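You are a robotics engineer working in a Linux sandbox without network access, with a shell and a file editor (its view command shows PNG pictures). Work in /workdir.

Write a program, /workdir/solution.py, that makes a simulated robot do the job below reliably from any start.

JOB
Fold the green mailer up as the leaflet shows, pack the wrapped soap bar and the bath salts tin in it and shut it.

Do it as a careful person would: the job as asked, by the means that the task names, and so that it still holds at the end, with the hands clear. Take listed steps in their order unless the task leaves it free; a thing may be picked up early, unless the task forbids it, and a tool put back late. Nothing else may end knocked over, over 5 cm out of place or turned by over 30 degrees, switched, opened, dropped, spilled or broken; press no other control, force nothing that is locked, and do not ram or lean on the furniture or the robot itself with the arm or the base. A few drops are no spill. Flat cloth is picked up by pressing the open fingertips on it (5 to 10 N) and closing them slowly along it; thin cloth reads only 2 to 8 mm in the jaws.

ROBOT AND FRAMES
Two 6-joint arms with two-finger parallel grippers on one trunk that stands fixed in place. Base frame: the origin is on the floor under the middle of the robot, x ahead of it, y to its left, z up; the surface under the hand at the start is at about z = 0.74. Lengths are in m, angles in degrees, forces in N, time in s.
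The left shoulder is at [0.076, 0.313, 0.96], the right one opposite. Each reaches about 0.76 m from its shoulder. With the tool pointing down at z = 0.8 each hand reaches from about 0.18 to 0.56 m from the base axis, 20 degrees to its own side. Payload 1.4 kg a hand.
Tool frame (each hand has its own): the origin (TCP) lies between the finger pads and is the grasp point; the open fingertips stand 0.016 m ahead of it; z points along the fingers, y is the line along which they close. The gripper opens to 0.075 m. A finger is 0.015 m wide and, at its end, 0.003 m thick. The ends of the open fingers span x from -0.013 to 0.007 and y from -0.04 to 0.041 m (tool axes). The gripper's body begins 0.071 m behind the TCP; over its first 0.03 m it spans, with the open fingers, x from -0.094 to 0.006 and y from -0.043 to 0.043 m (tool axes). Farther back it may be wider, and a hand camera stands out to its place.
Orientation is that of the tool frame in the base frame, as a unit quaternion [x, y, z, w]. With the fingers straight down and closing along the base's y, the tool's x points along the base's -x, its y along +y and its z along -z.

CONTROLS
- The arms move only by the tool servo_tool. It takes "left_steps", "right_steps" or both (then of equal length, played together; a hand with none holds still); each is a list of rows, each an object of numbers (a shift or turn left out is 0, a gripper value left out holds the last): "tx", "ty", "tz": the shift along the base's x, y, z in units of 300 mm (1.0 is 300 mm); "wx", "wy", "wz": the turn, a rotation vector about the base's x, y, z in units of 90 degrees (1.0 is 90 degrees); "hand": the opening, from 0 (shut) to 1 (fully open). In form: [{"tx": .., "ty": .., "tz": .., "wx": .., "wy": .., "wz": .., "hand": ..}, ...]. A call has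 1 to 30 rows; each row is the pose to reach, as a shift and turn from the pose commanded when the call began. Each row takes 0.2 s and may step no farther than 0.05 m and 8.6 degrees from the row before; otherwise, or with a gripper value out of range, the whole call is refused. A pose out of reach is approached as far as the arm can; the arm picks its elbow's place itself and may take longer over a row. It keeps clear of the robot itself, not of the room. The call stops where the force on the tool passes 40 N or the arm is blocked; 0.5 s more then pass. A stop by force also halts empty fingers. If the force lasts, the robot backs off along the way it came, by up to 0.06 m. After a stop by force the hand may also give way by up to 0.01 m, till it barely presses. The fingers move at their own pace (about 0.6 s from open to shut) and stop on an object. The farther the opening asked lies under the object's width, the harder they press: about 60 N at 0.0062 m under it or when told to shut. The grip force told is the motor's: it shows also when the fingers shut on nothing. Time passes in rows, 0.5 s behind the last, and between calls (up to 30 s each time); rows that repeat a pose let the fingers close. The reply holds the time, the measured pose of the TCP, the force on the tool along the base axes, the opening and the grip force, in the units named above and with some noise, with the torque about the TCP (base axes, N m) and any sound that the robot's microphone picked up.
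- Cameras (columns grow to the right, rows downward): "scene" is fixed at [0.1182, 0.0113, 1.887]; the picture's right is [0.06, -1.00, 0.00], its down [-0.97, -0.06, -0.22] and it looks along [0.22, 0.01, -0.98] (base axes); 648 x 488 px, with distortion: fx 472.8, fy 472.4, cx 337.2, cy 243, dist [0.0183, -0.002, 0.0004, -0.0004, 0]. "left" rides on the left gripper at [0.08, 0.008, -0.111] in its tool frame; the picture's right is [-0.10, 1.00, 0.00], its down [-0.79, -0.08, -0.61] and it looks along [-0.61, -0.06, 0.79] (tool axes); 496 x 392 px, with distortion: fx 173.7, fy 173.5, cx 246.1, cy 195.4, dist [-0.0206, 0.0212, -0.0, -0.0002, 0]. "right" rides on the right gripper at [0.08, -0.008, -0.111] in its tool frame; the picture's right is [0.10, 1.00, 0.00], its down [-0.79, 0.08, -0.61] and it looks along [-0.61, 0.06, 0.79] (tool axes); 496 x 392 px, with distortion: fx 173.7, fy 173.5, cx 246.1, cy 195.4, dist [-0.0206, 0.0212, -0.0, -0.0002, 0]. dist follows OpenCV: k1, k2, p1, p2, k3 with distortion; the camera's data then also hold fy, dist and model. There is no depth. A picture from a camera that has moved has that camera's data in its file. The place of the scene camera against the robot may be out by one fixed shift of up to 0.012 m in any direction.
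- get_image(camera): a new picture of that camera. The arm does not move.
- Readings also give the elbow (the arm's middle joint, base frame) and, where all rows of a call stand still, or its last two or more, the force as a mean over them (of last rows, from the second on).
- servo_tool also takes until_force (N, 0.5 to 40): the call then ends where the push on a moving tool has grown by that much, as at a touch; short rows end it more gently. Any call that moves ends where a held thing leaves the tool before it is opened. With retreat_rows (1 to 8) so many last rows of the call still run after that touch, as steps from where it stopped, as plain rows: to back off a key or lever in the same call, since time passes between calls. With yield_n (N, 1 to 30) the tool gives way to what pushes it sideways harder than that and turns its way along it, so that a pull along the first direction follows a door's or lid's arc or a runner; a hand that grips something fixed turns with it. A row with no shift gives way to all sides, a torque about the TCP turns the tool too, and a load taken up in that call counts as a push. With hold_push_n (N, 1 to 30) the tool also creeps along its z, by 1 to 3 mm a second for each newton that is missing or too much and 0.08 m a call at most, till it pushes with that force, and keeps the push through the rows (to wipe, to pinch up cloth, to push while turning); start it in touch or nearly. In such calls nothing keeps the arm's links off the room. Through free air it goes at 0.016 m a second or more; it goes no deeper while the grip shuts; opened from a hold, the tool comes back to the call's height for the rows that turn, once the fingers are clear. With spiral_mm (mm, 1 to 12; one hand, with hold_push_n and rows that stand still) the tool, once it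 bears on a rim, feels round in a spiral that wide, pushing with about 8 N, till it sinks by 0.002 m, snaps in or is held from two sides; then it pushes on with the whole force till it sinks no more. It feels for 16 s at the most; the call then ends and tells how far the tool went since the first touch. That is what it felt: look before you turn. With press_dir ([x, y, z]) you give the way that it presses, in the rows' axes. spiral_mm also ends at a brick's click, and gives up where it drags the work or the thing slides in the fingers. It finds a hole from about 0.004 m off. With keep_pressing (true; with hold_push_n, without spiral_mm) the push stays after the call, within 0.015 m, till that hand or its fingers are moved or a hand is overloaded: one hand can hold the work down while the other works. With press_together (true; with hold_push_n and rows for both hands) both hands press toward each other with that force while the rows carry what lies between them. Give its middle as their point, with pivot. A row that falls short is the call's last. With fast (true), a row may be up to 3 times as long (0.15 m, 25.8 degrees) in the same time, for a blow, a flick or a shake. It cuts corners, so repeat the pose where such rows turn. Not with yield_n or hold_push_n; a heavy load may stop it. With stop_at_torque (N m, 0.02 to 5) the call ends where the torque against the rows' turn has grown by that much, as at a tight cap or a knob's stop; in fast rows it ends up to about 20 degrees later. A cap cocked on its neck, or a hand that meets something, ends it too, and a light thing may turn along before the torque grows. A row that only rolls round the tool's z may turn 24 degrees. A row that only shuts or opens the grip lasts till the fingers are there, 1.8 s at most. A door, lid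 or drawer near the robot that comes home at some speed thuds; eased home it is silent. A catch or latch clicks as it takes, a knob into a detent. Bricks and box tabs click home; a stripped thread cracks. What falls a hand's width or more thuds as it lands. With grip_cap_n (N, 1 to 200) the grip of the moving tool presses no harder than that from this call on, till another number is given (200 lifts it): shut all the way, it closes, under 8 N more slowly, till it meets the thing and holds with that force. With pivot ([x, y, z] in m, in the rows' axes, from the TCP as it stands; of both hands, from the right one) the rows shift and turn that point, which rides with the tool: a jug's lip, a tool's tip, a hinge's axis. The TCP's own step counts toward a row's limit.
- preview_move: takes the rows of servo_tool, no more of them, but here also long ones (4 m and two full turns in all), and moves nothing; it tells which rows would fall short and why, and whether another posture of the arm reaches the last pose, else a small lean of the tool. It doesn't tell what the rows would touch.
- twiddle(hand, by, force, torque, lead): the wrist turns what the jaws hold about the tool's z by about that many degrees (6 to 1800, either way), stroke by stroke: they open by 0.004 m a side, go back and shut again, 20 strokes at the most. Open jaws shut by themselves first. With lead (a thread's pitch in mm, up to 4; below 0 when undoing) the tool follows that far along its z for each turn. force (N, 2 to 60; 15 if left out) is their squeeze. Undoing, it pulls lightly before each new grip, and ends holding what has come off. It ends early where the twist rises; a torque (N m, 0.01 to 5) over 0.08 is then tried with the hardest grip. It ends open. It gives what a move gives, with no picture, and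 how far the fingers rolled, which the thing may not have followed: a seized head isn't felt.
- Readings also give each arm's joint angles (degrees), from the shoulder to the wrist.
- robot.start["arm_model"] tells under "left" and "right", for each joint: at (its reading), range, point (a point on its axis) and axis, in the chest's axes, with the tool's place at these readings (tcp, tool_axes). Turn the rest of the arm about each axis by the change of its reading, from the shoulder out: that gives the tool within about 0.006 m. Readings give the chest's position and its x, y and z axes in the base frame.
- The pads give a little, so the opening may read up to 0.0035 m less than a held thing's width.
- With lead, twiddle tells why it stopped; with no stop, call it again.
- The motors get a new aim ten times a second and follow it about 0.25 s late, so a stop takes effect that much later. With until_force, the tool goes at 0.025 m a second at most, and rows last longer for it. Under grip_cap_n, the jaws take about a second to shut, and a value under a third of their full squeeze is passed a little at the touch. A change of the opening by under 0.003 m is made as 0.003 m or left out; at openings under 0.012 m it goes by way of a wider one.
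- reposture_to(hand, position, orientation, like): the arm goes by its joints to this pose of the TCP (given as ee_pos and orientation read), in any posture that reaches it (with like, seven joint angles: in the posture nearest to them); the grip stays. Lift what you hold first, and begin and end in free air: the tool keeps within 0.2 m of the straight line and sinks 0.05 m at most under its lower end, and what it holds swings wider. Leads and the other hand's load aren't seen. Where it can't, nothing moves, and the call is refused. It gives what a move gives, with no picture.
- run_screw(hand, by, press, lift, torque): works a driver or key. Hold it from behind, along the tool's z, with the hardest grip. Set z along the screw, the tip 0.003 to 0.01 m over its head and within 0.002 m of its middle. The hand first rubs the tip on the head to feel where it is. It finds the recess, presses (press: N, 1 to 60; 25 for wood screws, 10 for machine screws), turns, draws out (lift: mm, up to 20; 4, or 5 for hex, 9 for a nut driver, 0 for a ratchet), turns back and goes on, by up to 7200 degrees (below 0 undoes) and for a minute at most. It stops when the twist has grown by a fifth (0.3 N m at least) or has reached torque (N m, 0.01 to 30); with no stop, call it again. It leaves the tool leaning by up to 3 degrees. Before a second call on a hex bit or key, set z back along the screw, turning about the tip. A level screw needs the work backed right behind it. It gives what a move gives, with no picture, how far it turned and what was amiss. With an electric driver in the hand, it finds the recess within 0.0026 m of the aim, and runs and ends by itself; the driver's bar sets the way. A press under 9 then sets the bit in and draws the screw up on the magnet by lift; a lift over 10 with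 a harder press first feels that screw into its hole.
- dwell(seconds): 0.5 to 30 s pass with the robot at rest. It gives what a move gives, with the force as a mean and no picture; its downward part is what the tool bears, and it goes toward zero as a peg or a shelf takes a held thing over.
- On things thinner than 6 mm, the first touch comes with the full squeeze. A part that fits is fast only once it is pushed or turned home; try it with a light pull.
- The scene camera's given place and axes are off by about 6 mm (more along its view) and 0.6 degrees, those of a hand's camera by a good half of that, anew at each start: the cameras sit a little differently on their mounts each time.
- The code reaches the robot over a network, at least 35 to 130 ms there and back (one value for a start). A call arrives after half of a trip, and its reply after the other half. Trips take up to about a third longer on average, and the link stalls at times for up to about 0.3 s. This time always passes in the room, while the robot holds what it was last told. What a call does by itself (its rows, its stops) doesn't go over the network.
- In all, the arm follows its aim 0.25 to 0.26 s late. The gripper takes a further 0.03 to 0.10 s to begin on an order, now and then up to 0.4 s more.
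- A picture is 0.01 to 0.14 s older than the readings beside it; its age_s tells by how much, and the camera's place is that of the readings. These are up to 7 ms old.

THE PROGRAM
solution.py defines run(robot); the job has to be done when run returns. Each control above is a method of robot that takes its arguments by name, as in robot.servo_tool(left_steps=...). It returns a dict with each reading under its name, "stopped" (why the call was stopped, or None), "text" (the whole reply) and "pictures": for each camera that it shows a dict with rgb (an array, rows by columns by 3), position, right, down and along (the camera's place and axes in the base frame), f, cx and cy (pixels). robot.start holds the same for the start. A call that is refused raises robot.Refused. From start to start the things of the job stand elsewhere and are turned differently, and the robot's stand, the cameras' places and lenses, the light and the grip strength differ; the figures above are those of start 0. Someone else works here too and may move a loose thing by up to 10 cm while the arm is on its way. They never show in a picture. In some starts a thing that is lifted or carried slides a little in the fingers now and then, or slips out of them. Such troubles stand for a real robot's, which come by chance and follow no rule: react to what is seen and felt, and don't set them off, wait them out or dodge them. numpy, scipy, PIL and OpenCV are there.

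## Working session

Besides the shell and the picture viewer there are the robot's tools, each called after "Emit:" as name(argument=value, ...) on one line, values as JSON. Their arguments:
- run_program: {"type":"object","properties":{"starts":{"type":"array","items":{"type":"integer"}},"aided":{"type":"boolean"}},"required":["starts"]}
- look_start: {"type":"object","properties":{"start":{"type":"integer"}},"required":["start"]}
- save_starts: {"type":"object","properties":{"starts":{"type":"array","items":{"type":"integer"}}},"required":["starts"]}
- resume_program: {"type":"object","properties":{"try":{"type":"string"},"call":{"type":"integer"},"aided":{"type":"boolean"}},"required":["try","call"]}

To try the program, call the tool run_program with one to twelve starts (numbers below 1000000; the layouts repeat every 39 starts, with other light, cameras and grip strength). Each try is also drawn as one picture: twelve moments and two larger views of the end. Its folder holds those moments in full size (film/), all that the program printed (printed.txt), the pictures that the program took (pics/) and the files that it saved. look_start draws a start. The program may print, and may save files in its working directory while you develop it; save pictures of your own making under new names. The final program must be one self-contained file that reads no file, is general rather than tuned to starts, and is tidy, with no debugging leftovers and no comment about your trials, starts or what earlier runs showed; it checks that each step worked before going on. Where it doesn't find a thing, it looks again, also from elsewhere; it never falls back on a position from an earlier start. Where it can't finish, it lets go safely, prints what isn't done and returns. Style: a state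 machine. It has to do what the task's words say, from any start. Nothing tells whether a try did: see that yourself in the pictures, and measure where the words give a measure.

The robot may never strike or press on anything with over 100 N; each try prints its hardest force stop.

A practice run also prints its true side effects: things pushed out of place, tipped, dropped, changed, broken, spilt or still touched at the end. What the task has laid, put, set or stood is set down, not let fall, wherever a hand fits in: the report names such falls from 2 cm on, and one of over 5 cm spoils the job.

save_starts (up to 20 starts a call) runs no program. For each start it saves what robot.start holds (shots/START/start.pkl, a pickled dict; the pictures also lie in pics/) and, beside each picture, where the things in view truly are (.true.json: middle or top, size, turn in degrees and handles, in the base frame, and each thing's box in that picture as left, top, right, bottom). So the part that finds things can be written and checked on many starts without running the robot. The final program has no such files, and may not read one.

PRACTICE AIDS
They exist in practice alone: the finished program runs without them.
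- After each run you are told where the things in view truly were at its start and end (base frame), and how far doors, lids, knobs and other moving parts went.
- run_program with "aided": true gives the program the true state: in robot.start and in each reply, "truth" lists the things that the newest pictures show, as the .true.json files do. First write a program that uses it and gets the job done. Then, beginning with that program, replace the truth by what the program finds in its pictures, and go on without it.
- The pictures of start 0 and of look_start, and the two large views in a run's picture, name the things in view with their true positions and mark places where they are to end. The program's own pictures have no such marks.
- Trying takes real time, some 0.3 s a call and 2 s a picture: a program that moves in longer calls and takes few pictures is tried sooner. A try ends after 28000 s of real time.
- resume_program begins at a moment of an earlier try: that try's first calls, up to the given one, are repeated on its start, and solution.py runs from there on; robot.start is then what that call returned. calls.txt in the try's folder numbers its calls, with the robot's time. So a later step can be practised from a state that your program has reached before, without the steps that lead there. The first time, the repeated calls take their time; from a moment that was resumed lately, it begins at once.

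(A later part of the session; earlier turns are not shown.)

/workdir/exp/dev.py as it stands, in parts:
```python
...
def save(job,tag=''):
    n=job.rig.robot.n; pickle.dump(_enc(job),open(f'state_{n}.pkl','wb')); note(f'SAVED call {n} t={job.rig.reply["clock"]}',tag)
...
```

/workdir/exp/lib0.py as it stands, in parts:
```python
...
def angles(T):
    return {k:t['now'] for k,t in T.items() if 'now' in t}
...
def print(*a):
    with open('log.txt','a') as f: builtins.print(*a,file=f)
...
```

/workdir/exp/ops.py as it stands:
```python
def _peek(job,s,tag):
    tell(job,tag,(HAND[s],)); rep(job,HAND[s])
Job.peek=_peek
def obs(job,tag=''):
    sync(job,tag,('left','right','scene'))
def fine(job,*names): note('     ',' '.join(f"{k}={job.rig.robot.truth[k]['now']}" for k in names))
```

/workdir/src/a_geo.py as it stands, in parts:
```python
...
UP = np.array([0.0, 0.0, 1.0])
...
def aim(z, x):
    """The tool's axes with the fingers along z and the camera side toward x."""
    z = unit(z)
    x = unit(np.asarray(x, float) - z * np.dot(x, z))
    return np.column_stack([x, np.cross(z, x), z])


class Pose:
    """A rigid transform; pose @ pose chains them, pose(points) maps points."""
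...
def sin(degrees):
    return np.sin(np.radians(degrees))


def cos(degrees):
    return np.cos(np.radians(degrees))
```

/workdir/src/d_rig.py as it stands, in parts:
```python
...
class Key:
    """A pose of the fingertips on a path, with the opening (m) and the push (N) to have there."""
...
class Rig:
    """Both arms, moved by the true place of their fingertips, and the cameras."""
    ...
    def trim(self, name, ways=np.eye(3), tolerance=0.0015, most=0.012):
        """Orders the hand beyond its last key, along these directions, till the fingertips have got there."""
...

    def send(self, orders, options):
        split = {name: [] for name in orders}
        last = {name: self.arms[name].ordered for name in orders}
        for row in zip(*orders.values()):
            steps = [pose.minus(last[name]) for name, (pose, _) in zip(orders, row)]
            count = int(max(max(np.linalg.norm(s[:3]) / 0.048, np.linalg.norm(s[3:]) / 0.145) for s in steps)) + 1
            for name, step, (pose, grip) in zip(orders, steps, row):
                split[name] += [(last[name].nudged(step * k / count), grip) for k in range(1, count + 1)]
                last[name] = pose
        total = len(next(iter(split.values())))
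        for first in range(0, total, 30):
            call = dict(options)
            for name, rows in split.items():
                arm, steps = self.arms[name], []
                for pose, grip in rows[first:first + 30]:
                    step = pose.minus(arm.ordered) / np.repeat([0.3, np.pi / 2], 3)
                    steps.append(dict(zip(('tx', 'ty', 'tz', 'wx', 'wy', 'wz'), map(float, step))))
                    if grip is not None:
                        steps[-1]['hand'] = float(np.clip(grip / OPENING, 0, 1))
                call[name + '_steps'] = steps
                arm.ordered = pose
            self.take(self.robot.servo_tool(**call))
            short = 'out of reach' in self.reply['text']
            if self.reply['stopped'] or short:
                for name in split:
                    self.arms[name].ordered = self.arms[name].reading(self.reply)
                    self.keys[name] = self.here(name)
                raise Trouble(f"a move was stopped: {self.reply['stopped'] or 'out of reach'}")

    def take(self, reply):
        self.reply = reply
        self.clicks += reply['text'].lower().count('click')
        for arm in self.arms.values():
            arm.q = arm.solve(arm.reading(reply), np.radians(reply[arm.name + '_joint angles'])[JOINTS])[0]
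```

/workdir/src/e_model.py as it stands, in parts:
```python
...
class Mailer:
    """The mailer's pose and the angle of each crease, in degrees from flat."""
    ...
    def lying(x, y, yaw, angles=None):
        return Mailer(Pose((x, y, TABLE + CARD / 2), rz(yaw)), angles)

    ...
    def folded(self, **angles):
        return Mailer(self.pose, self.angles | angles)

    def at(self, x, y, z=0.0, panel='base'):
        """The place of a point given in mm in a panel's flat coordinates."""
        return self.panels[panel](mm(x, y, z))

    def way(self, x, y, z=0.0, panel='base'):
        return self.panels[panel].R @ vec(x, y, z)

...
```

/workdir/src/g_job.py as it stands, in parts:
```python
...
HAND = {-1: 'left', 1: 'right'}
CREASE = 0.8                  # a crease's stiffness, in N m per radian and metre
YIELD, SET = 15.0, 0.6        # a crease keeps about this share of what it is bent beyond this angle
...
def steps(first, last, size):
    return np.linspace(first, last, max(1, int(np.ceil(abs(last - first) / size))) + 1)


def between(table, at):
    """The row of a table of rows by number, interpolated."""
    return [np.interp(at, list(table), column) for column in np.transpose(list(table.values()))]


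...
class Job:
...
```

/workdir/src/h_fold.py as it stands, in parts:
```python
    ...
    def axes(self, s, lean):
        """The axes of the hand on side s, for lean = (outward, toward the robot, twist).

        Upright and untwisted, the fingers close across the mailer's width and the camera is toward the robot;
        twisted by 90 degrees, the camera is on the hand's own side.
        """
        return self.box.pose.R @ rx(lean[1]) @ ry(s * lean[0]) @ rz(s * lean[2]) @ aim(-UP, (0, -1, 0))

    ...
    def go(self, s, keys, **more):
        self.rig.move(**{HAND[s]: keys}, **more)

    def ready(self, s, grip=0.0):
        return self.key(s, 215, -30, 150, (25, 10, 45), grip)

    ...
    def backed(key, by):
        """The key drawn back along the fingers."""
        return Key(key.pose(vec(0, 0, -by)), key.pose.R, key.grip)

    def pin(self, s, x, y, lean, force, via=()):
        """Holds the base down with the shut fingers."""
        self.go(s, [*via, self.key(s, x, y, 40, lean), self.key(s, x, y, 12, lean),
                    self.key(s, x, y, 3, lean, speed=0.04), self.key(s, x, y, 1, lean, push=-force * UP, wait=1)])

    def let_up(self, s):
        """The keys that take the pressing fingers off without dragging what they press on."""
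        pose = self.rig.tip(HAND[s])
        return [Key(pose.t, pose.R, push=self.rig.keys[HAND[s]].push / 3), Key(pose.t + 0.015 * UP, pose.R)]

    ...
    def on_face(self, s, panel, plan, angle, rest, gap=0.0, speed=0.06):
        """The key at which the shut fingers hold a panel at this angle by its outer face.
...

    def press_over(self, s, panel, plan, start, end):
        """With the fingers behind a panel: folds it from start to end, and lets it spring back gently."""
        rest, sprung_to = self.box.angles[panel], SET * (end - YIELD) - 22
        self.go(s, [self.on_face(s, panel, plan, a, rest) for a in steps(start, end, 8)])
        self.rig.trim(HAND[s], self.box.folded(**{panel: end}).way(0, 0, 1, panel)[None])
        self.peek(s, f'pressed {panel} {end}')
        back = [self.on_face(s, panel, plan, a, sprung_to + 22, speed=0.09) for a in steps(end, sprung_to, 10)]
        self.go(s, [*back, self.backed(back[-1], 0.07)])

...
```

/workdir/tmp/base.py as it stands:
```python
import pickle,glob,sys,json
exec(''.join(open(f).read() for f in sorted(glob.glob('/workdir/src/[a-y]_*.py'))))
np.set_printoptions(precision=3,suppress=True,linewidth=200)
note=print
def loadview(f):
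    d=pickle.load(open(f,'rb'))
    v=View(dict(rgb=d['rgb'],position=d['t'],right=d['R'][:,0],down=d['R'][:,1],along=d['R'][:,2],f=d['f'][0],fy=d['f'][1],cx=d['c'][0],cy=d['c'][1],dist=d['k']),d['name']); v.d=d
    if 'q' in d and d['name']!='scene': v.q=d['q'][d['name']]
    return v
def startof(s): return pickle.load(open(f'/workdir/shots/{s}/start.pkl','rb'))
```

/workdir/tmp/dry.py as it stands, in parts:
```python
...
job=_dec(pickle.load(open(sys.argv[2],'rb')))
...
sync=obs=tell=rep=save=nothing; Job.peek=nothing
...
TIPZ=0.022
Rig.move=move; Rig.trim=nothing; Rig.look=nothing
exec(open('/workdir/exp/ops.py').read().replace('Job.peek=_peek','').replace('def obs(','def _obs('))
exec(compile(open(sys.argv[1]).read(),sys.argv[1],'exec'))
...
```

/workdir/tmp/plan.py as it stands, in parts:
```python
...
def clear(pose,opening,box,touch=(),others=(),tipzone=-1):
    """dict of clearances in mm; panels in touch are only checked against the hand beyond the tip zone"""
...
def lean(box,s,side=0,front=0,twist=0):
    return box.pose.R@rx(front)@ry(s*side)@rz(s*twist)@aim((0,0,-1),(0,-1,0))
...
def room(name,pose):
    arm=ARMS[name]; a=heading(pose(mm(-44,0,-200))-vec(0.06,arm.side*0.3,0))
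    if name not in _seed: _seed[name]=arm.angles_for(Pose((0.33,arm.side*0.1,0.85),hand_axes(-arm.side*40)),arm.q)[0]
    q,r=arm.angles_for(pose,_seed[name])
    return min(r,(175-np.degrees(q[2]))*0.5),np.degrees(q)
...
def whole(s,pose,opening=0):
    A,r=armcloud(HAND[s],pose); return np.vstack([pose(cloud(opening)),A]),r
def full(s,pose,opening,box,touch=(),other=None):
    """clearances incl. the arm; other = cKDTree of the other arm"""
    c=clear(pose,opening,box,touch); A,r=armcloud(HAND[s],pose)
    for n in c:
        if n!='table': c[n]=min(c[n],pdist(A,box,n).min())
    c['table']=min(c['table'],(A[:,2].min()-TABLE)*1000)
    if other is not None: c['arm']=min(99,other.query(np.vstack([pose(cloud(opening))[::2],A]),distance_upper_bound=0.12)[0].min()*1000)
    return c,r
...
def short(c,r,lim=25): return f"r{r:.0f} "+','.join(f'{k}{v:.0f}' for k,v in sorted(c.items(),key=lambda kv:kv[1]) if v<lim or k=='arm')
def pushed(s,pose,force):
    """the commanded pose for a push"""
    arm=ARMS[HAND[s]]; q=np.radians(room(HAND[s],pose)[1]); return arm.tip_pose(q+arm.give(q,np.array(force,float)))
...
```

View /workdir/start0/pics/000_scene.png

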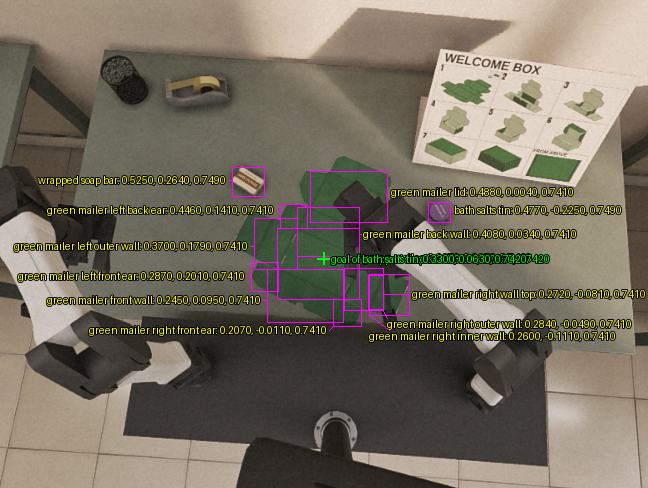

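```bash
cd /workdir && ls runs | tail -20; ls runs/066_start8 runs/066_start8/pics | head -60; cat runs/066_start8/log.txt | cut -c1-250; cat runs/069_start8/log.txt | cut -c1-250; ls tmp | head -100
```

```text
050_start8
051_start8
052_start8
053_start8
054_start8
055_start8
056_start8
057_start8
058_start8
059_start8
060_start8
061_start8
062_start8
063_start8
064_start8
065_start8
066_start8
067_start8
068_start8
069_start8
runs/066_start8:
calls.txt
film
film.png
log.txt
pics
printed.txt
solution.py
state_212.pkl
view_0206_right.pkl
view_0208_right.pkl
view_0210_left.pkl
view_0211_right.pkl
view_0212_scene.pkl

runs/066_start8/pics:
256_right.json
256_right.png
258_right.json
258_right.png
260_left.json
260_left.png
261_right.json
261_right.png
262_scene.json
262_scene.png
   TEXT 205 stops so far: 1, the hardest at 43 N
[206] open, pressed M [0.374, 0.012, 0.741] yaw -89.0 tilt 0 front=84 back=84 lid=-26 outerR=90 topR=83 innerR=97 earFR=90 earBR=90 wingR=9 earFL=-10 earBL=-26
   [206]  right tip [ 0.3961 -0.0773  0.7633] box [79.9 31.5 22.3] err [2.7 5.  2.3] [ 1.2 -0.8  0.7] F [-1.0, -0.9, 8.2] w 0.0302
   TEXT 207 stops so far: 1, the hardest at 43 N
[208] lifted M [0.374, 0.012, 0.741] yaw -89.0 tilt 0 front=84 back=84 outerR=90 topR=78 innerR=102 earFR=90 earBR=90 wingR=9 earFL=-10 earBL=-26
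   [208]  right tip [ 0.3905 -0.0837  0.7629] box [86.4 26.1 21.9] err [-3.9 -0.2 -8.1] [-0.4  0.7  0.5] F [0.1, 1.3, -3.2] w 0.0351
   TEXT 209 stops so far: 1, the hardest at 43 N
[212] free M [0.374, 0.012, 0.741] yaw -89.0 tilt 0 front=84 back=84 lid=-26 outerR=90 topR=76 innerR=104 earFR=90 earBR=90 earFL=-10 earBL=-26
SAVED call 212 t=284.0 
SAVED call 212 t=284.0 end
[122]  M [0.372, 0.01, 0.741] yaw -91.0 tilt 0 front=84 back=81 lid=-24 earFR=-10 earBR=-26 wingR=9 earFL=-10 earBL=-26 wingL=1
[127] pinned M [0.37, 0.01, 0.741] yaw -91.0 tilt 0 front=84 back=81 lid=-24 earBR=-26 earFL=-10 earBL=-26 wingL=1
SAVED call 127 t=165.8 
[130] pressed 148 M [0.37, 0.01, 0.741] yaw -91.0 tilt 0 front=151 back=81 lid=-24 earFR=-28 earBR=-26 earFL=-28 earBL=-26
   [130]  right tip [ 0.3432 -0.0544  0.7673] box [ 57.7 -21.4  26.3] err [-5.1 -2.5 -0.8] [-0.7  0.4 -0. ] F [-7.6, -2.5, 9.0] w 0.0
[133] after 148 10 M [0.37, 0.01, 0.741] yaw -91.0 tilt 0 front=91 back=81 lid=-24 earFR=-19 earFL=-19 earBL=-26 wingL=1
[136] pressed 148 M [0.37, 0.01, 0.741] yaw -91.0 tilt 0 front=152 back=81 lid=-24 earFR=-35 earBR=-26 earFL=-35 earBL=-26
   [136]  right tip [ 0.3433 -0.0538  0.7667] box [ 57.1 -21.1  25.7] err [-4.7 -2.  -1.7] [-0.4  0.6  0.1] F [-7.9, -3.1, 5.5] w 0.0
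[139] after 148 30 M [0.371, 0.01, 0.741] yaw -91.0 tilt 0 front=92 back=81 lid=-24 earFR=-22 earFL=-22 earBL=-26 wingL=1
[142] pressed 160 M [0.371, 0.01, 0.741] yaw -91.0 tilt 0 front=163 back=81 lid=-24 earFR=-73 earBR=-26 earFL=-73 earBL=-26
   [142]  right tip [ 0.3483 -0.0536  0.7589] box [ 56.8 -17.3  17.9] err [-6.3 -1.6  0.9] [-0.6  0.6  0.2] F [-7.6, -2.7, 11.0] w 0.0
[145] after 160 1 M [0.371, 0.01, 0.741] yaw -91.0 tilt 0 front=96 back=81 lid=-24 earFR=-38 earFL=-38 earBL=-26 wingL=1
[147] pressed 160 M [0.371, 0.01, 0.741] yaw -91.0 tilt 0 front=162 back=81 lid=-24 earFR=-72 earBR=-26 earFL=-72 earBL=-26
   [147]  right tip [ 0.3478 -0.0541  0.7593] box [ 57.3 -17.7  18.3] err [-5.7 -2.1 -1.4] [-0.3  0.7 -0.2] F [-7.7, -3.9, 9.2] w 0.0
[150] after 160 10 M [0.371, 0.011, 0.741] yaw -91.0 tilt 0 front=97 back=81 lid=-24 earFR=-43 earFL=-43 earBL=-26 wingL=1
[155] pressed 170 M [0.374, 0.012, 0.741] yaw -90.0 tilt 0 front=166 back=81 lid=-25 earFR=-82 earBR=-26 outerL=0 earFL=-82 earBL=-26
   [155]  right tip [ 0.3522 -0.0511  0.7545] box [ 55.1 -13.5  13.5] err [-6.  0. 12.] [-0.1 -0.1  0.3] F [-15.7, -9.4, 27.9] w 0.0
[158] after 170 10 M [0.375, 0.012, 0.741] yaw -89.0 tilt 0 front=100 back=81 lid=-25 earFR=-47 outerL=0 earFL=-47 earBL=-26 wingL=1
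SAVED call 158 t=266.4 end
base.py
cal.pkl
cal.py
cal2.py
dry.py
fr.py
fr2.py
geo.py
leaf.png
left.png
m.png
mont.py
o2.py
ortho.py
p1.py
p2.py
p3.py
p4.py
plan.py
prof.py
right.png
sheet0.png
sheet1.png
sheet2.png
sheet3.png
sheet4.png
t1.py
tips.py
tr.py
```

View /workdir/tmp/leaf.png

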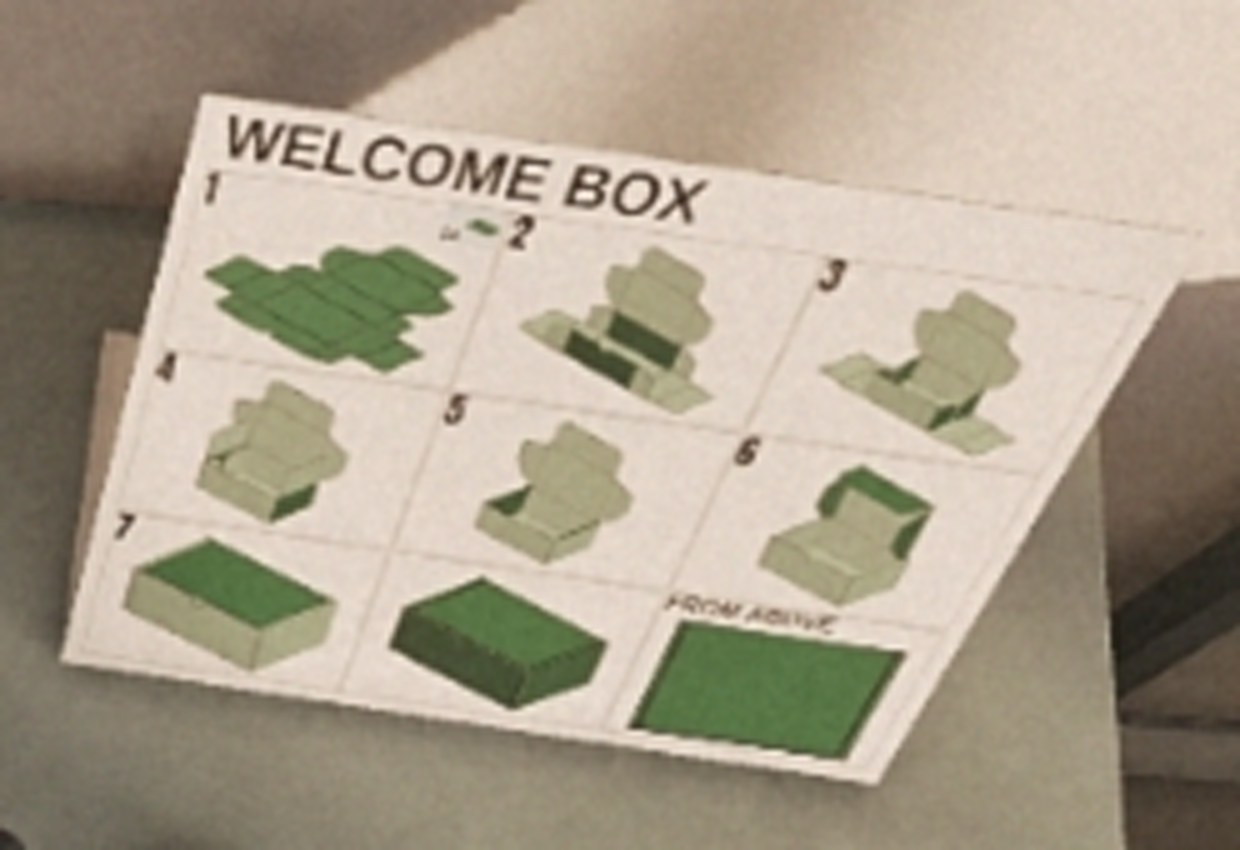

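View /workdir/runs/066_start8/film.png

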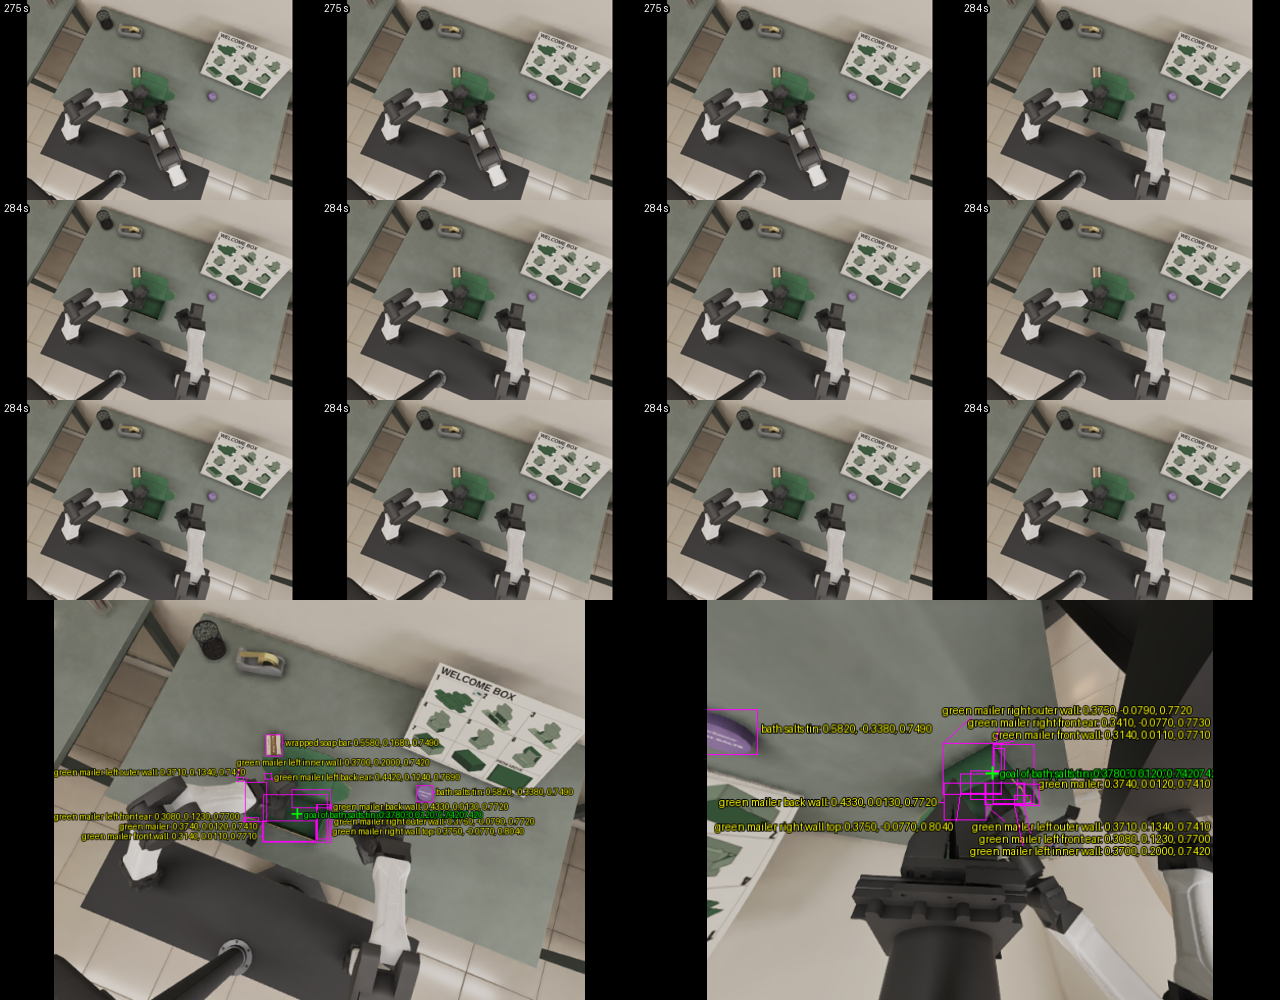

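```bash
cd /workdir && for d in $(ls -d runs/* | head -24); do echo $d $(stat -c %y $d/calls.txt 2>/dev/null| cut -c12-19) $(stat -c %y $d/solution.py | cut -c12-19) $(tail -1 $d/calls.txt | cut -c1-60); done; cat exp/e14.py; cat exp/e40.py exp/e39.py | head -60
```

```text
runs/003_start8 00:00:00 03:12:07 26 20.6 s get_image
runs/004_start8 00:00:00 03:15:22 26 31.2 s get_image
runs/005_start8 00:00:00 03:17:03 50 35.1 s get_image
runs/006_start20 00:00:00 03:19:25 154 184.8 s get_image
runs/006_start8 00:00:00 03:19:25 154 178.7 s get_image
runs/007_start8 00:00:00 03:27:50 16 17.1 s get_image
runs/008_start8 00:00:00 03:28:32 58 83.4 s servo_tool
runs/009_start8 00:00:00 03:31:09 94 97.0 s get_image
runs/010_start8 00:00:00 03:34:41 75 91.4 s get_image
runs/011_start8 00:00:00 05:45:29 113 113.3 s get_image
runs/012_start8 00:00:00 05:49:19 228 232.9 s servo_tool
runs/013_start8 00:00:00 05:56:03 74 96.9 s get_image
runs/014_start8 00:00:00 05:58:26 132 226.3 s servo_tool
runs/015_start8 00:00:00 06:08:33 99 98.8 s get_image
runs/016_start8 00:00:00 06:12:41 73 102.5 s get_image
runs/017_start8 00:00:00 06:15:23 50 69.6 s servo_tool
runs/018_start8 00:00:00 06:16:50 69 79.3 s servo_tool
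runs/019_start8 00:00:00 06:18:36 64 64.4 s preview_move
runs/020_start8 00:00:00 06:19:14 241 73.4 s preview_move
runs/021_start8 00:00:00 06:20:29 130 132.0 s servo_tool
runs/022_start8 00:00:00 07:24:12 59 77.3 s servo_tool
runs/023_start8 00:00:00 07:25:16 58 78.8 s get_image
runs/024_start8 00:00:00 07:33:17 58 86.1 s get_image
runs/025_start8 00:00:00 07:35:14 58 86.1 s get_image
def main(job):
    rig=job.rig; sgn=1
    for force,speed,out,w,rot in ((8,0.06,0,0,0),(8,0.015,0,0,0),(8,0.15,0,0,0),(16,0.06,0,0,0),(3,0.06,0,0,0),(8,0.06,0,0.05,0),(8,0.06,20,0,0),(8,0.06,-10,0,0),(8,0.06,0,0,1),(8,0.06,0,0,1)):
        sync(job); b=job.box; d0=vec(sgn*0.05,0,0); sgn=-sgn
        P={}
        for s,name in HAND.items():
            d=d0*(s if rot else 1)
            R=hand_axes(s*45,out); p=b.at(s*180,0,1); fr=0.5*force*unit(d)
            P[name]=[[Key(p+0.02*UP,R,w),Key(p,R,speed=0.06),Key(p,R,push=-force*UP)]]+[[Key(p+d*k/2,R,push=fr-force*UP,speed=speed)] for k in (1,2)]+[[Key(p+d,R,push=-force*UP),Key(p+d,R),Key(p+d+0.02*UP,R)]]
        note('force',force,'speed',speed,'out',out,'w',w,'rot',rot)
        for i in range(4):
            rig.move(**{n:p[i] for n,p in P.items()})
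            if i==3: break
            rig.look('scene'); T=rig.robot.truth
            note('   ',(rig.tip('left').t*1000).round(1),(rig.tip('right').t*1000).round(1),T['innerL']['centre'][0],T['innerR']['centre'][0],T['green mailer']['centre'],T['green mailer']['yaw'],rig.reply['left_ft_force'],rig.reply['right_ft_force'])
    note(rig.robot.servo_tool(left_steps=[dict(tx=-0.1*k) for k in range(1,9)])['text'])
def main(job):
    rig=job.rig; s=1; sync(job)
    K=lambda x,y,z,l,**k: job.key(s,x,y,z,l,**k); L=lambda x,y,z,l,**k: job.key(-s,x,y,z,l,**k); P=(28,28,90)
    for i in range(1 if 'DRY' in globals() else 4):
        job.tip_up(s,'wingR',(104,215.6),(0.345,0.938),(8,25,70),[dict(back=a/4,lid=a) for a in (20,35,50)],5); obs(job,'lid up')
        if job.box.angles['lid']>11: break
    else: return
    save(job); b=job.box; l0=b.angles['lid']
    A=(52,22,0)
    job.go(s,[K(140,236,90,(35,20,20)),K(105,244,14,A),K(100,244,7,A,speed=0.04),K(64,246,7,A,speed=0.04)]); save(job)
    def C(back,lid,depth,l,push):
        m=b.folded(back=back,lid=lid); return Key(m.at(s*62,240,-depth,'lid'),job.axes(s,l),0.0,push*m.way(0,0,1,'lid'))
    job.go(s,[C(2,l0+2,16,(55,20,0),0.3),C(15,28,14,(60,10,0),0.5),C(35,33,12,(64,-4,0),0.7),C(55,35,8,(62,-16,0),0.8)],speed=0.07); tell(job,'upright',('left','right')); rep(job,'right')
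    job.go(s,[K(62,104,100,(60,-18,0),push=b.way(0,-0.8,-0.8)),K(64,100,50,(56,-20,0),push=b.way(0,-1.5,-1.5))],speed=0.06); tell(job,'at wall',('left','right')); rep(job,'right'); save(job)
    job.box=b.folded(back=0,lid=0); leans={60:(56,-20,0),110:(48,-12,0)}
    job.press_over(s,'back',(s*64,109),leans,55,165)
    obs(job,'back'); save(job)
    job.box=job.box.folded(back=80,lid=-15) if 'DRY' in globals() else job.box
    job.go(s,[K(190,120,130,(45,0,0)),job.ready(s)])
    job.pin(-s,-12,14,(30,4,90),16,job.let_up(-s)); obs(job,'pinned C'); save(job)
def trial(job,s,panel,edge,normal,lean,N,sp,h,names,D,D2):
    rig=job.rig; b=job.box; R=job.axes(s,lean); out=b.way(*unit((s*normal[0],normal[1],0))); foot=b.at(s*edge[0],edge[1],1)
    def key(z,gap,push=0,down=0,speed=0.03,wait=0): return Key(foot+z/1000*UP+out*gap/1000,R,0.0,-push*out-down*UP,wait,speed)
    def at(): z=rig.tip(HAND[s]).t-foot; return f'({z@out*1000:.1f},{z[2]*1000:.1f})'
    try:
        job.go(s,[key(14,12,speed=0.1),key(0,10),key(0,10,0,D)]); p0=at()
        job.go(s,[key(0,2,N,D),key(0,2,N,D2,wait=1)]); p1=at()
        job.go(s,[key(h,0,N,speed=sp)]); rig.look(HAND[s]); T=rig.robot.truth
        a=[T[n]['now'] for n in names]; ok=sum(a)>3
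        note(panel,lean,N,sp,D,D2,'HOLD' if ok else '-',a,p0,p1,at())
        job.go(s,[key(h,2,speed=0.08),key(h,14,speed=0.08)],settle=0)
    except Trouble as e: note(lean,e)
    rig.look(HAND[s]); job.box=Mailer(job.shift@true_pose(job))
def main(job):
    sync(job); s=1
    job.go(s,job.key(s,125,230,80,(15,25,70)))
    for l in ((15,21,70),(30,28,70),(-4,24,70)):
        for D,D2 in ((1.5,0.5),(3,0.5),(3,2.5)): trial(job,s,'wingR',(104,215.6),(0.345,0.938),l,5,0.06,26,('back','lid','wingR'),D,D2)
    job.go(s,[job.key(s,240,100,90,(0,15,30)),job.key(s,240,-30,60,(-10,0,0))])
    for l in ((-8,0,0),(-14,0,0),(-20,10,0),(-26,10,0),(30,0,90)):
        for D,D2 in ((1.5,0.5),(3,0.5),(3,2.5)): trial(job,s,'innerR',(217,-30),(1,0),l,5,0.06,22,('outerR','topR','innerR'),D,D2)
```

```bash
cd /workdir && cat > tmp/p5.py <<'E'
exec(open('/workdir/tmp/plan.py').read())
B=Mailer.lying(0.365,0,-90).folded(back=88,lid=-28,earBR=-26,earBL=-26,wingR=9)
def push(plan,a,B=B):
    *l,x,y=between(plan,a); m=B.folded(front=a,earFR=-max(0,a-136)*2,earFL=-max(0,a-136)*2)
    p=Pose(m.at(x,y,-3.5,'front'),lean(B,1,*l)); return p,m
res=[]
for x,y,side,fr,tw in itertools.product((20,35,50),(18,28),(25,35,45),(-10,0,10),(70,90,105)):
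    p=Pose(B.at(-x,y,1),lean(B,-1,side,fr,tw)); c,r=full(-1,p,0,B.folded(front=150,earFL=-28,earFR=-28))
    c2,_=full(-1,p,0,B.folded(front=110)); c.pop('table'); c2.pop('table')
    w=min(min(c.values()),min(c2.values()))
    if w>7 and r>8: res.append((round(w),round(r),x,y,side,fr,tw))
print(len(res)); 
for r in sorted(res,reverse=True)[:40]: print(r)
E
python3 tmp/p5.py
```

```text
0
```

```bash
cd /workdir && cat > tmp/p5.py <<'E'
exec(open('/workdir/tmp/plan.py').read())
B=Mailer.lying(0.365,0,-90).folded(back=88,lid=-28,earBR=-26,earBL=-26,wingR=9)
res=[]
for x,y,side,fr,tw in itertools.product((20,35,50,65),(14,24,34),(10,20,30,40),(-10,0,10,20),(0,30,60,90,110)):
    p=Pose(B.at(-x,y,1),lean(B,-1,side,fr,tw)); c=clear(p,0,B.folded(front=150,earFL=-28,earFR=-28))
    c2=clear(p,0,B.folded(front=110)); c.pop('table'); c2.pop('table'); c={k:min(c[k],c2.get(k,99)) for k in c}
    n=min(c,key=c.get)
    if c[n]>3: res.append((round(c[n]),n,round(room('left',p)[0]),x,y,side,fr,tw))
print(len(res)); 
for r in sorted(res,reverse=True)[:50]: print(r)
E
python3 tmp/p5.py
```

```text
17
(4, 'front', 38, 20, 24, 10, 10, 90)
(4, 'front', 37, 35, 24, 10, 10, 90)
(4, 'front', 35, 50, 24, 10, 10, 90)
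(4, 'front', 34, 65, 24, 10, 10, 90)
(4, 'front', 25, 65, 34, 30, 20, 60)
(4, 'earFL', 26, 65, 24, 30, 10, 90)
(3, 'front', 43, 20, 14, 10, 0, 90)
(3, 'front', 41, 35, 14, 10, 0, 90)
(3, 'front', 39, 50, 14, 10, 0, 90)
(3, 'front', 38, 65, 14, 10, 0, 90)
(3, 'front', 34, 20, 24, 20, 10, 90)
(3, 'front', 32, 35, 24, 20, 10, 90)
(3, 'front', 31, 50, 24, 20, 10, 90)
(3, 'front', 30, 65, 24, 20, 10, 90)
(3, 'front', 28, 20, 34, 30, 20, 60)
(3, 'front', 27, 35, 34, 30, 20, 60)
(3, 'front', 26, 50, 34, 30, 20, 60)
```

```bash
cd /workdir && cat > tmp/p5.py <<'E'
exec(open('/workdir/tmp/plan.py').read())
B=Mailer.lying(0.365,0,-90).folded(back=88,lid=-28,earBR=-26,earBL=-26,wingR=9)
def st(a): return B.folded(front=a,earFR=-max(0,a-136)*2,earFL=-max(0,a-136)*2)
pins=[]
for x,y,side,fr,tw in ((50,24,20,8,90),(50,24,30,8,90),(60,24,30,8,90),(50,25,38,8,90),(40,25,38,8,90),(50,26,30,10,80),(50,24,30,6,100)):
    p=Pose(B.at(-x,y,1),lean(B,-1,side,fr,tw)); c,r=full(-1,p,0,st(150)); c2,_=full(-1,p,0,st(110))
    pc=pushed(-1,p,(0,0,-16)); print((x,y,side,fr,tw),short(c,r),'|',short(c2,r))
    pins.append(cKDTree(np.vstack([whole(-1,p)[0],whole(-1,pc)[0]])))
for a in (20,60,100,130,152):
    m=st(a); res=[]
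    for x,side,fr,tw in itertools.product((50,65),(15,25,35,42),(0,10,20,30,40),(70,90,110)):
        p=Pose(m.at(x,-106,-3.5,'front'),lean(B,1,side,fr,tw)); c=clear(p,0,m,touch=('front',)); n=min(c,key=c.get)
        if c[n]<1.6: continue
        c,r=full(1,p,0,m,('front',),pins[1]); arm=c.pop('arm'); n=min(c,key=c.get)
        if r>6: res.append((round(arm),round(c[n]),n,round(r),x,side,fr,tw))
    print(a); 
    for r in sorted(res,reverse=True)[:8]: print('   ',r)
E
python3 tmp/p5.py
```

```text
(50, 24, 20, 8, 90) r32 lid4,wingL4,front7,back9,earBL13,table16,earFL19 | r32 lid4,wingL4,front6,back9,earFL10,earBL13,table16
(50, 24, 30, 8, 90) r28 wingL1,lid3,front4,back4,earBL4,earFL10,table14 | r28 wingL1,lid3,back4,earBL4,front5,earFL6,table14
(60, 24, 30, 8, 90) r28 wingL2,front4,earFL5,lid6,earBL7,back8,table14 | r28 wingL2,lid6,front6,earFL6,earBL7,back8,table14
(50, 25, 38, 8, 90) r26 wingL-0,earBL1,front2,lid3,back4,earFL4,table12 | r26 wingL-0,earBL1,lid3,back4,front6,earFL7,table12
(40, 25, 38, 8, 90) r27 lid-1,wingL0,earBL2,back2,front2,earFL11,table12 | r27 lid-1,wingL0,earBL2,back2,front6,earFL7,table12
(50, 26, 30, 10, 80) r29 wingL1,lid3,front4,earBL5,back5,earFL14,table14 | r29 wingL1,lid3,earBL5,back5,front6,earFL7,table14
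(50, 24, 30, 6, 100) r28 wingL-1,lid1,back5,front5,earBL7,earFL9,table14 | r28 wingL-1,lid1,back5,front7,earBL7,earFL8,table14
20
60
100
130
152
```

```bash
cd /workdir && sed -i "s/m.at(x,-106,-3.5,'front')/m.at(x,-106,-9,'front')/; s/pins\[1\])/pins[0])/" tmp/p5.py && python3 tmp/p5.py | tail -45
```

```text
(50, 24, 20, 8, 90) r32 lid4,wingL4,front7,back9,earBL13,table16,earFL19 | r32 lid4,wingL4,front6,back9,earFL10,earBL13,table16
(50, 24, 30, 8, 90) r28 wingL1,lid3,front4,back4,earBL4,earFL10,table14 | r28 wingL1,lid3,back4,earBL4,front5,earFL6,table14
(60, 24, 30, 8, 90) r28 wingL2,front4,earFL5,lid6,earBL7,back8,table14 | r28 wingL2,lid6,front6,earFL6,earBL7,back8,table14
(50, 25, 38, 8, 90) r26 wingL-0,earBL1,front2,lid3,back4,earFL4,table12 | r26 wingL-0,earBL1,lid3,back4,front6,earFL7,table12
(40, 25, 38, 8, 90) r27 lid-1,wingL0,earBL2,back2,front2,earFL11,table12 | r27 lid-1,wingL0,earBL2,back2,front6,earFL7,table12
(50, 26, 30, 10, 80) r29 wingL1,lid3,front4,earBL5,back5,earFL14,table14 | r29 wingL1,lid3,earBL5,back5,front6,earFL7,table14
(50, 24, 30, 6, 100) r28 wingL-1,lid1,back5,front5,earBL7,earFL9,table14 | r28 wingL-1,lid1,back5,front7,earBL7,earFL8,table14
20
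60
    (61, 8, 'front', 6, 50, 35, 40, 70)
    (58, 12, 'front', 6, 65, 15, 30, 90)
    (49, 12, 'front', 6, 50, 15, 30, 90)
100
    (62, 13, 'earFR', 6, 65, 42, 30, 110)
    (59, 14, 'earFR', 8, 65, 35, 30, 110)
    (58, 11, 'earFR', 9, 65, 42, 20, 110)
    (57, 14, 'earFR', 6, 65, 35, 40, 90)
    (56, 11, 'earFR', 7, 65, 42, 30, 90)
    (55, 17, 'earFR', 12, 65, 25, 30, 110)
    (54, 14, 'earFR', 7, 65, 35, 40, 70)
    (54, 13, 'earFR', 11, 65, 35, 20, 110)
130
    (49, 16, 'earFR', 8, 65, 42, 30, 110)
    (49, 16, 'earFR', 7, 65, 35, 40, 110)
    (49, 15, 'earFR', 8, 65, 42, 40, 70)
    (48, 16, 'earFR', 7, 65, 42, 40, 90)
    (47, 14, 'earFR', 11, 65, 42, 30, 70)
    (46, 16, 'earFR', 12, 65, 42, 20, 110)
    (46, 15, 'earFR', 10, 65, 42, 30, 90)
    (45, 13, 'earFR', 15, 65, 42, 20, 70)
152
    (50, 12, 'earFR', 7, 65, 42, 40, 110)
    (45, 15, 'earFR', 9, 65, 42, 40, 70)
    (44, 16, 'earFR', 8, 65, 42, 40, 90)
    (44, 15, 'earFR', 10, 65, 42, 30, 110)
    (43, 16, 'earFR', 8, 65, 35, 40, 110)
    (40, 16, 'earFR', 11, 65, 42, 30, 90)
    (40, 15, 'earFR', 13, 65, 42, 20, 110)
    (40, 15, 'earFR', 12, 65, 42, 30, 70)
```

```bash
cd /workdir && python3 - <<'E'
import re
s=open('src/h_fold.py').read()
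s=s[:s.index('    def press_over')]+'''    def press_over(self, s, panel, plan, start, end, hold):
        """With the fingers behind a panel: folds it from start to end, holds it, and lets it spring back gently."""
        rest, sprung_to = self.box.angles[panel], SET * (end - YIELD) - 10
        self.go(s, [self.on_face(s, panel, plan, a, rest) for a in steps(start, end, 8)])
        self.rig.trim(HAND[s], self.box.folded(**{panel: end}).way(0, 0, 1, panel)[None])
        self.peek(s, f'pressed {panel} {end}')
        self.rig.wait(hold)
        back = [self.on_face(s, panel, plan, a, sprung_to + 22, speed=0.09) for a in steps(end, sprung_to, 10)]
        self.go(s, [*back, self.backed(back[-1], 0.07)])

    def fold(self, s, panel, plan, end, hold):
        """Reaches behind a panel that stands off the table and folds it to this angle."""
        rest = self.box.angles[panel]
        behind = self.on_face(s, panel, plan, rest - 6, rest, gap=8)
        self.go(s, [self.backed(behind, 0.07), behind], settle=0)
        self.press_over(s, panel, plan, rest - 6, end, hold)
'''
open('src/h_fold.py','w').write(s)
s=open('src/d_rig.py').read()
s=s.replace('''    def send(self''','''    def wait(self, seconds):
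        self.take(self.robot.dwell(seconds=seconds))

    def send(self''')
open('src/d_rig.py','w').write(s)
s=open('src/g_job.py').read()
s=s.replace("CREASE = 0.8 ","""LETTER = {-1: 'L', 1: 'R'}
FRONT_PLAN = {10: (14, 4, 90, 60, -106), 40: (18, 12, 90, 60, -106), 90: (28, 20, 90, 62, -106),
              130: (38, 28, 90, 62, -104)}
FRONT_EAR_PLAN = {0: (20, 25, 90, 131, -72), 35: (25, 22, 90, 131, -73), 80: (38, 12, 85, 130, -82),
                  150: (36, 0, 80, 127, -92)}
BACK_EAR_PLAN = {0: (65, -5, 0, 126, 90), 145: (30, 50, 0, 126, 90)}
CREASE = 0.8 """)
open('src/g_job.py','w').write(s)
s=open('tmp/dry.py').read()
s=s.replace("Rig.trim=nothing;","Rig.trim=nothing; Rig.wait=nothing; Job.see=nothing;").replace("replace('Job.peek=_peek','')","replace('Job.peek=_peek','').replace('Job.see=','_see=')")
open('tmp/dry.py','w').write(s)
E
cat >> exp/ops.py <<'E'
Job.see=lambda job,tag='': obs(job,tag)
def dry(job,**angles):
    if 'DRY' in globals(): job.box=job.box.folded(**angles)
E
cat > src/i_walls.py <<'E'


    # ------------------------------------------------------------ the front and back walls

    def on_wing(self, back, lid, wing, grip, force=0.0, low=0.0, out=0.0, **more):
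        """The key at which the right hand has the lid's right wing between its fingers."""
        box, slant = self.box.folded(back=back, lid=lid, wingR=wing), -18
        R = aim(box.way(-cos(slant), sin(slant), 0, 'wingR'), box.way(0, -1, 0, 'wingR'))
        return Key(box.at(94 + out * cos(slant), 178 - out * sin(slant), -low, 'wingR'), R, grip,
                   force * box.way(0, 0, 1, 'back'), **more)

    def fold_back_wall(self):
        """Takes the raised lid by its wing and folds the back wall over with it, the lid staying upright."""
        lid, key = self.box.angles['lid'], self.on_wing
        self.go(1, [key(0, lid, 42, 0.046, low=16, out=out, speed=speed)
                    for out, speed in ((90, None), (45, 0.08), (3, 0.05))])
        self.go(1, [key(3, lid + 5, 37, 0.02, low=5, speed=0.04), key(5, lid + 10, 30, 0.006, speed=0.04)])
        self.go(1, key(5, lid + 10, 30, 0.0, wait=5), squeeze=40)
        self.peek(1, 'gripped')
        self.go(1, [key(a, lid + 12, 26, 0.0, 0.8) for a in steps(10, 55, 10)] +
                [key(a, np.interp(a, (55, 160), (lid + 12, -68)), 22, 0.0, np.interp(a, (140, 160), (2, 3.5)))
                 for a in steps(63, 160, 10)], speed=0.08)
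        self.rig.trim('right', self.box.folded(back=160).way(0, 0, 1, 'back')[None])
        self.peek(1, 'back over')
        self.rig.wait(12)
        self.go(1, [key(a, np.interp(a, (88, 160), (-24, -68)), np.interp(a, (88, 160), (0, 22)), 0.0,
                        np.interp(a, (88, 160), (0, 2))) for a in steps(150, 88, 10)], speed=0.08)
        self.go(1, [key(88, -24, 0, 0.04, wait=3), key(88, -24, 5, 0.04, out=70)])
        self.go(1, [self.key(1, 220, 60, 150, (50, 0, 20)), self.ready(1)])

    def fold_front_wall(self):
        """Pushes the raised front wall up by its edge, then over by its face."""
        box, rest = self.box, self.box.angles['front']

        def key(angle, gap, push=0.0, down=0.0, lift=0.0, speed=0.04):
            edge = box.folded(front=angle).at(45, -117.6, 0, 'front')
            return Key(edge + box.way(0, -gap / 1000) + (lift - 0.008) * UP, self.axes(1, between(FRONT_PLAN, angle)[:3]),
                       0.0, push * box.way(0, 1) - down * UP, speed=speed)

        self.go(1, [key(rest, 10, lift=0.07, speed=None), key(rest, 10, lift=0.02, speed=0.08), key(rest, 10),
                    key(rest, 10, 0, 1), key(rest, 2, 3, 1), key(rest, 2, 3)])
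        self.go(1, [key(a, 2, np.interp(a, (40, 60), (3, 2))) for a in steps(rest, 60, 5)])
        self.press_over(1, 'front', FRONT_PLAN, 70, 150, 10)

    # ------------------------------------------------------------ the side walls

    def on_flap(self, s, outer, roll, reach, side, front, opening=0.0, force=0.0, off=3.5, **more):
        """The key at which one finger bears on the inner wall, reach mm from its crease.

        outer is the outer wall's angle, roll that of the inner wall against it.
        """
        top, inner = np.clip(roll - 110, 0, 90), 'inner' + LETTER[s]
        box = self.box.folded(**{'outer' + LETTER[s]: outer, 'top' + LETTER[s]: top, inner: roll - top})
        R = self.axes(s, (side, front, 0))
        out = R[:, 1] * np.sign(R[:, 1] @ box.way(s, 0))
        return Key(box.at(s * (157.6 + reach), -8, -off, inner) + out * opening / 2000, R, opening / 1000,
                   force * box.way(0, 0, 1, inner), **more)

    def roll_side(self, s):
        """Slides under the raised flap, stands the outer wall up and rolls the inner wall in over the ears."""
        def flap(*a, **more):
            return self.on_flap(s, *a, **more)

        self.go(s, [self.key(s, 245, -20, 60, (30, 10, 0)), self.key(s, 236, -8, 14, (54, 10, 0)),
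                    *[self.key(s, x, -8, z, (54, 10, 0), speed=0.05) for x, z in ((230, 4), (200, 3), (170, 4))]])
        self.go(s, [flap(*row, force=1.5) for row in ((15, 52, 11, 52, 10), (35, 50, 11, 45, 10), (55, 45, 11, 38, 10),
                                                      (75, 42, 12, 32, 10), (92, 40, 13, 28, 12))], speed=0.06)
        self.peek(s, 'outer up')
        self.go(s, [flap(92, 42, 42, 22, 14, 56, 1.0, 2), flap(90, 65, 42, 20, 15, 56, 1.5, 2),
                    flap(90, 90, 42, 20, 15, 56, 2, 1), flap(90, 112, 42, 12, 15, 51, 2, 1, speed=0.04),
                    flap(90, 135, 42, 5, 15, 41, 3, 1, speed=0.04), flap(90, 150, 42, 2, 15, 30, 3, 1, speed=0.03),
                    flap(90, 165, 42, 0, 15, 19, 2, 1, speed=0.03)], speed=0.06)
        self.peek(s, 'rolled')
        self.go(s, self.key(s, 88.4, -8, 20, (0, 15, 0), wait=6), squeeze=25)
        self.peek(s, 'pinched')
E
cat > exp/e54.py <<'E'
def main(job):
    rig=job.rig; sync(job)
    job.fold_back_wall(); job.see('back'); dry(job,back=88,lid=-26,earBR=-26,earBL=-26,wingR=9); save(job)
    job.pin(-1,50,24,(20,8,90),16,job.let_up(-1)+[job.key(-1,10,-20,60,(25,20,90))]); job.see('pinned C'); save(job)
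    job.fold_front_wall(); job.go(1,job.ready(1)); job.see('front'); dry(job,front=90,earFR=-19,earFL=-19); save(job)
    job.pin(-1,48,0,(15,2,90),16,job.let_up(-1)); job.see('pinned D'); save(job)
    s=1
    job.fold(s,'earBR',BACK_EAR_PLAN,155,5); job.go(s,[job.key(s,220,20,130,(35,10,45)),job.ready(s)]); job.see('earB'); dry(job,earBR=90); save(job)
    job.fold(s,'earFR',FRONT_EAR_PLAN,155,5); job.go(s,job.ready(s)); job.see('earF'); dry(job,earFR=90); save(job)
E
python3 tmp/dry.py exp/e54.py runs/055_start8/state_76.pkl
```

```text
fold_back_wall:827 r rows 20 room 22@11  wingR2@19
fold_back_wall:829 r rows 6 room 34@5  wingR-1@0
fold_back_wall:830 r rows 6 room 34@0  
fold_back_wall:832 r rows 23 room 12@22 arm 47@22 
fold_back_wall:838 r rows 8 room 13@7 arm 54@0 
fold_back_wall:840 r rows 7 room 13@3  
fold_back_wall:841 r rows 14 room 18@0  
pin:752 l rows 12 room 40@0  lid3@11 wingL3@11
fold_front_wall:852 r rows 18 room 7@10 arm 24@17 !!! 
fold_front_wall:854 r rows 10 room 15@1 arm 24@0 !!! 
press_over:800 r rows 12 room 22@9 arm 28@11 !!! 
press_over:805 r rows 12 room 22@2 arm 28@0 !!! 
main:5 r rows 8 room 33@0  
pin:752 l rows 9 room 55@3  lid3@0 wingL3@0
fold:811 r rows 16 room 22@13  earBR0@15
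press_over:800 r rows 25 room 22@4 arm 27@24 !!! wingR-1@14 earBR6@0
press_over:805 r rows 13 room 26@1 arm 27@0 !!! wingR-1@9
main:8 r rows 8 room 39@0  
fold:811 r rows 14 room -0@9 !!! arm 58@13 
press_over:800 r rows 24 room 8@0 arm 7@23 !!! earFR-1@6 front4@23
press_over:805 r rows 13 room 29@11 arm 7@0 !!! front4@0
main:9 r rows 7 room 31@0  
time 74
```

```bash
cd /workdir && cat > tmp/p6.py <<'E'
exec(open('/workdir/tmp/plan.py').read())
B=Mailer.lying(0.37,0,-90).folded(front=88,back=88,lid=-26,earBR=-26,earBL=90,earFR=-19,earFL=90,wingR=9)
pins={}
for P in ((42,-10,8,15,0),(48,-14,8,15,0),(48,-18,8,12,0),(52,-18,5,12,0),(45,-18,12,12,0),(48,-10,12,12,30),(50,0,15,2,90),(55,-20,3,12,0)):
    x,y,side,fr,tw=P
    p=Pose(B.at(-x,y,1),lean(B,-1,side,fr,tw)); c,r=full(-1,p,0,B)
    pc=pushed(-1,p,(0,0,-16)); print(P,short(c,r))
    pins[P]=cKDTree(np.vstack([whole(-1,p)[0],whole(-1,pc)[0]]))
for ear,plan,angs in (('earFR',FRONT_EAR_PLAN,(-25,0,35,80,120,155)),('earBR',BACK_EAR_PLAN,(-30,0,50,100,130,155))):
  for a in angs:
    m=B.folded(**{ear:a}); *l,x,y=between(plan,a); p=Pose(m.at(x,y,-8,ear),lean(B,1,*l))
    c,r=full(1,p,0,m,(ear,)); print(ear,a,short(c,r),[round(full(1,p,0,m,(ear,),t)[0]['arm']) for t in pins.values()])
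E
python3 tmp/p6.py
```

```text
(42, -10, 8, 15, 0) r32 lid3,earFL3,wingL6,back11,earBL15,table17,front24
(48, -14, 8, 15, 0) r31 earFL4,lid6,wingL7,earBL10,back14,table17,front20
(48, -18, 8, 12, 0) r32 lid4,wingL5,earFL5,earBL9,back11,table18,front20
(52, -18, 5, 12, 0) r33 lid5,wingL5,earFL6,earBL9,back13,table19,front20
(45, -18, 12, 12, 0) r31 lid3,wingL3,earFL3,earBL8,back9,table17,front20
(48, -10, 12, 12, 30) r32 lid0,earFL5,front11,back12,earBL16,table18,wingL20
(50, 0, 15, 2, 90) r35 front12,earFL15,earBL16,lid18,back18,table18,wingL20
(55, -20, 3, 12, 0) r33 earFL5,lid8,wingL8,earBL9,back15,front18,table19
earFR -25 r9 earFR1 [87, 90, 90, 90, 93, 96, 57, 89]
earFR 0 r10 earFR10,front20 [87, 91, 91, 90, 94, 93, 55, 89]
earFR 35 r12 earFR-1,front15 [85, 90, 90, 89, 94, 83, 53, 89]
earFR 80 r18 earFR-0,front24 [87, 92, 92, 91, 95, 66, 54, 91]
earFR 120 r23 earFR-1,front22 [60, 65, 65, 65, 68, 35, 28, 65]
earFR 155 r25 earFR7,front9 [43, 48, 49, 49, 52, 23, 9, 46]
earBR -30 r23 earBR-1,table14 [99, 99, 99, 99, 99, 99, 99, 99]
earBR 0 r23 earBR1,table15 [99, 99, 99, 99, 99, 99, 99, 99]
earBR 50 r29 wingR14,earBR16 [99, 99, 99, 99, 99, 99, 99, 99]
earBR 100 r18 wingR5,earBR20 [99, 99, 99, 99, 99, 83, 76, 99]
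earBR 130 r15 wingR18,earBR20,earFR23,back23,lid24 [84, 90, 89, 89, 92, 59, 51, 89]
earBR 155 r15 earBR16,earFR16,lid17,back17,wingR19 [65, 71, 70, 71, 73, 44, 32, 71]
```

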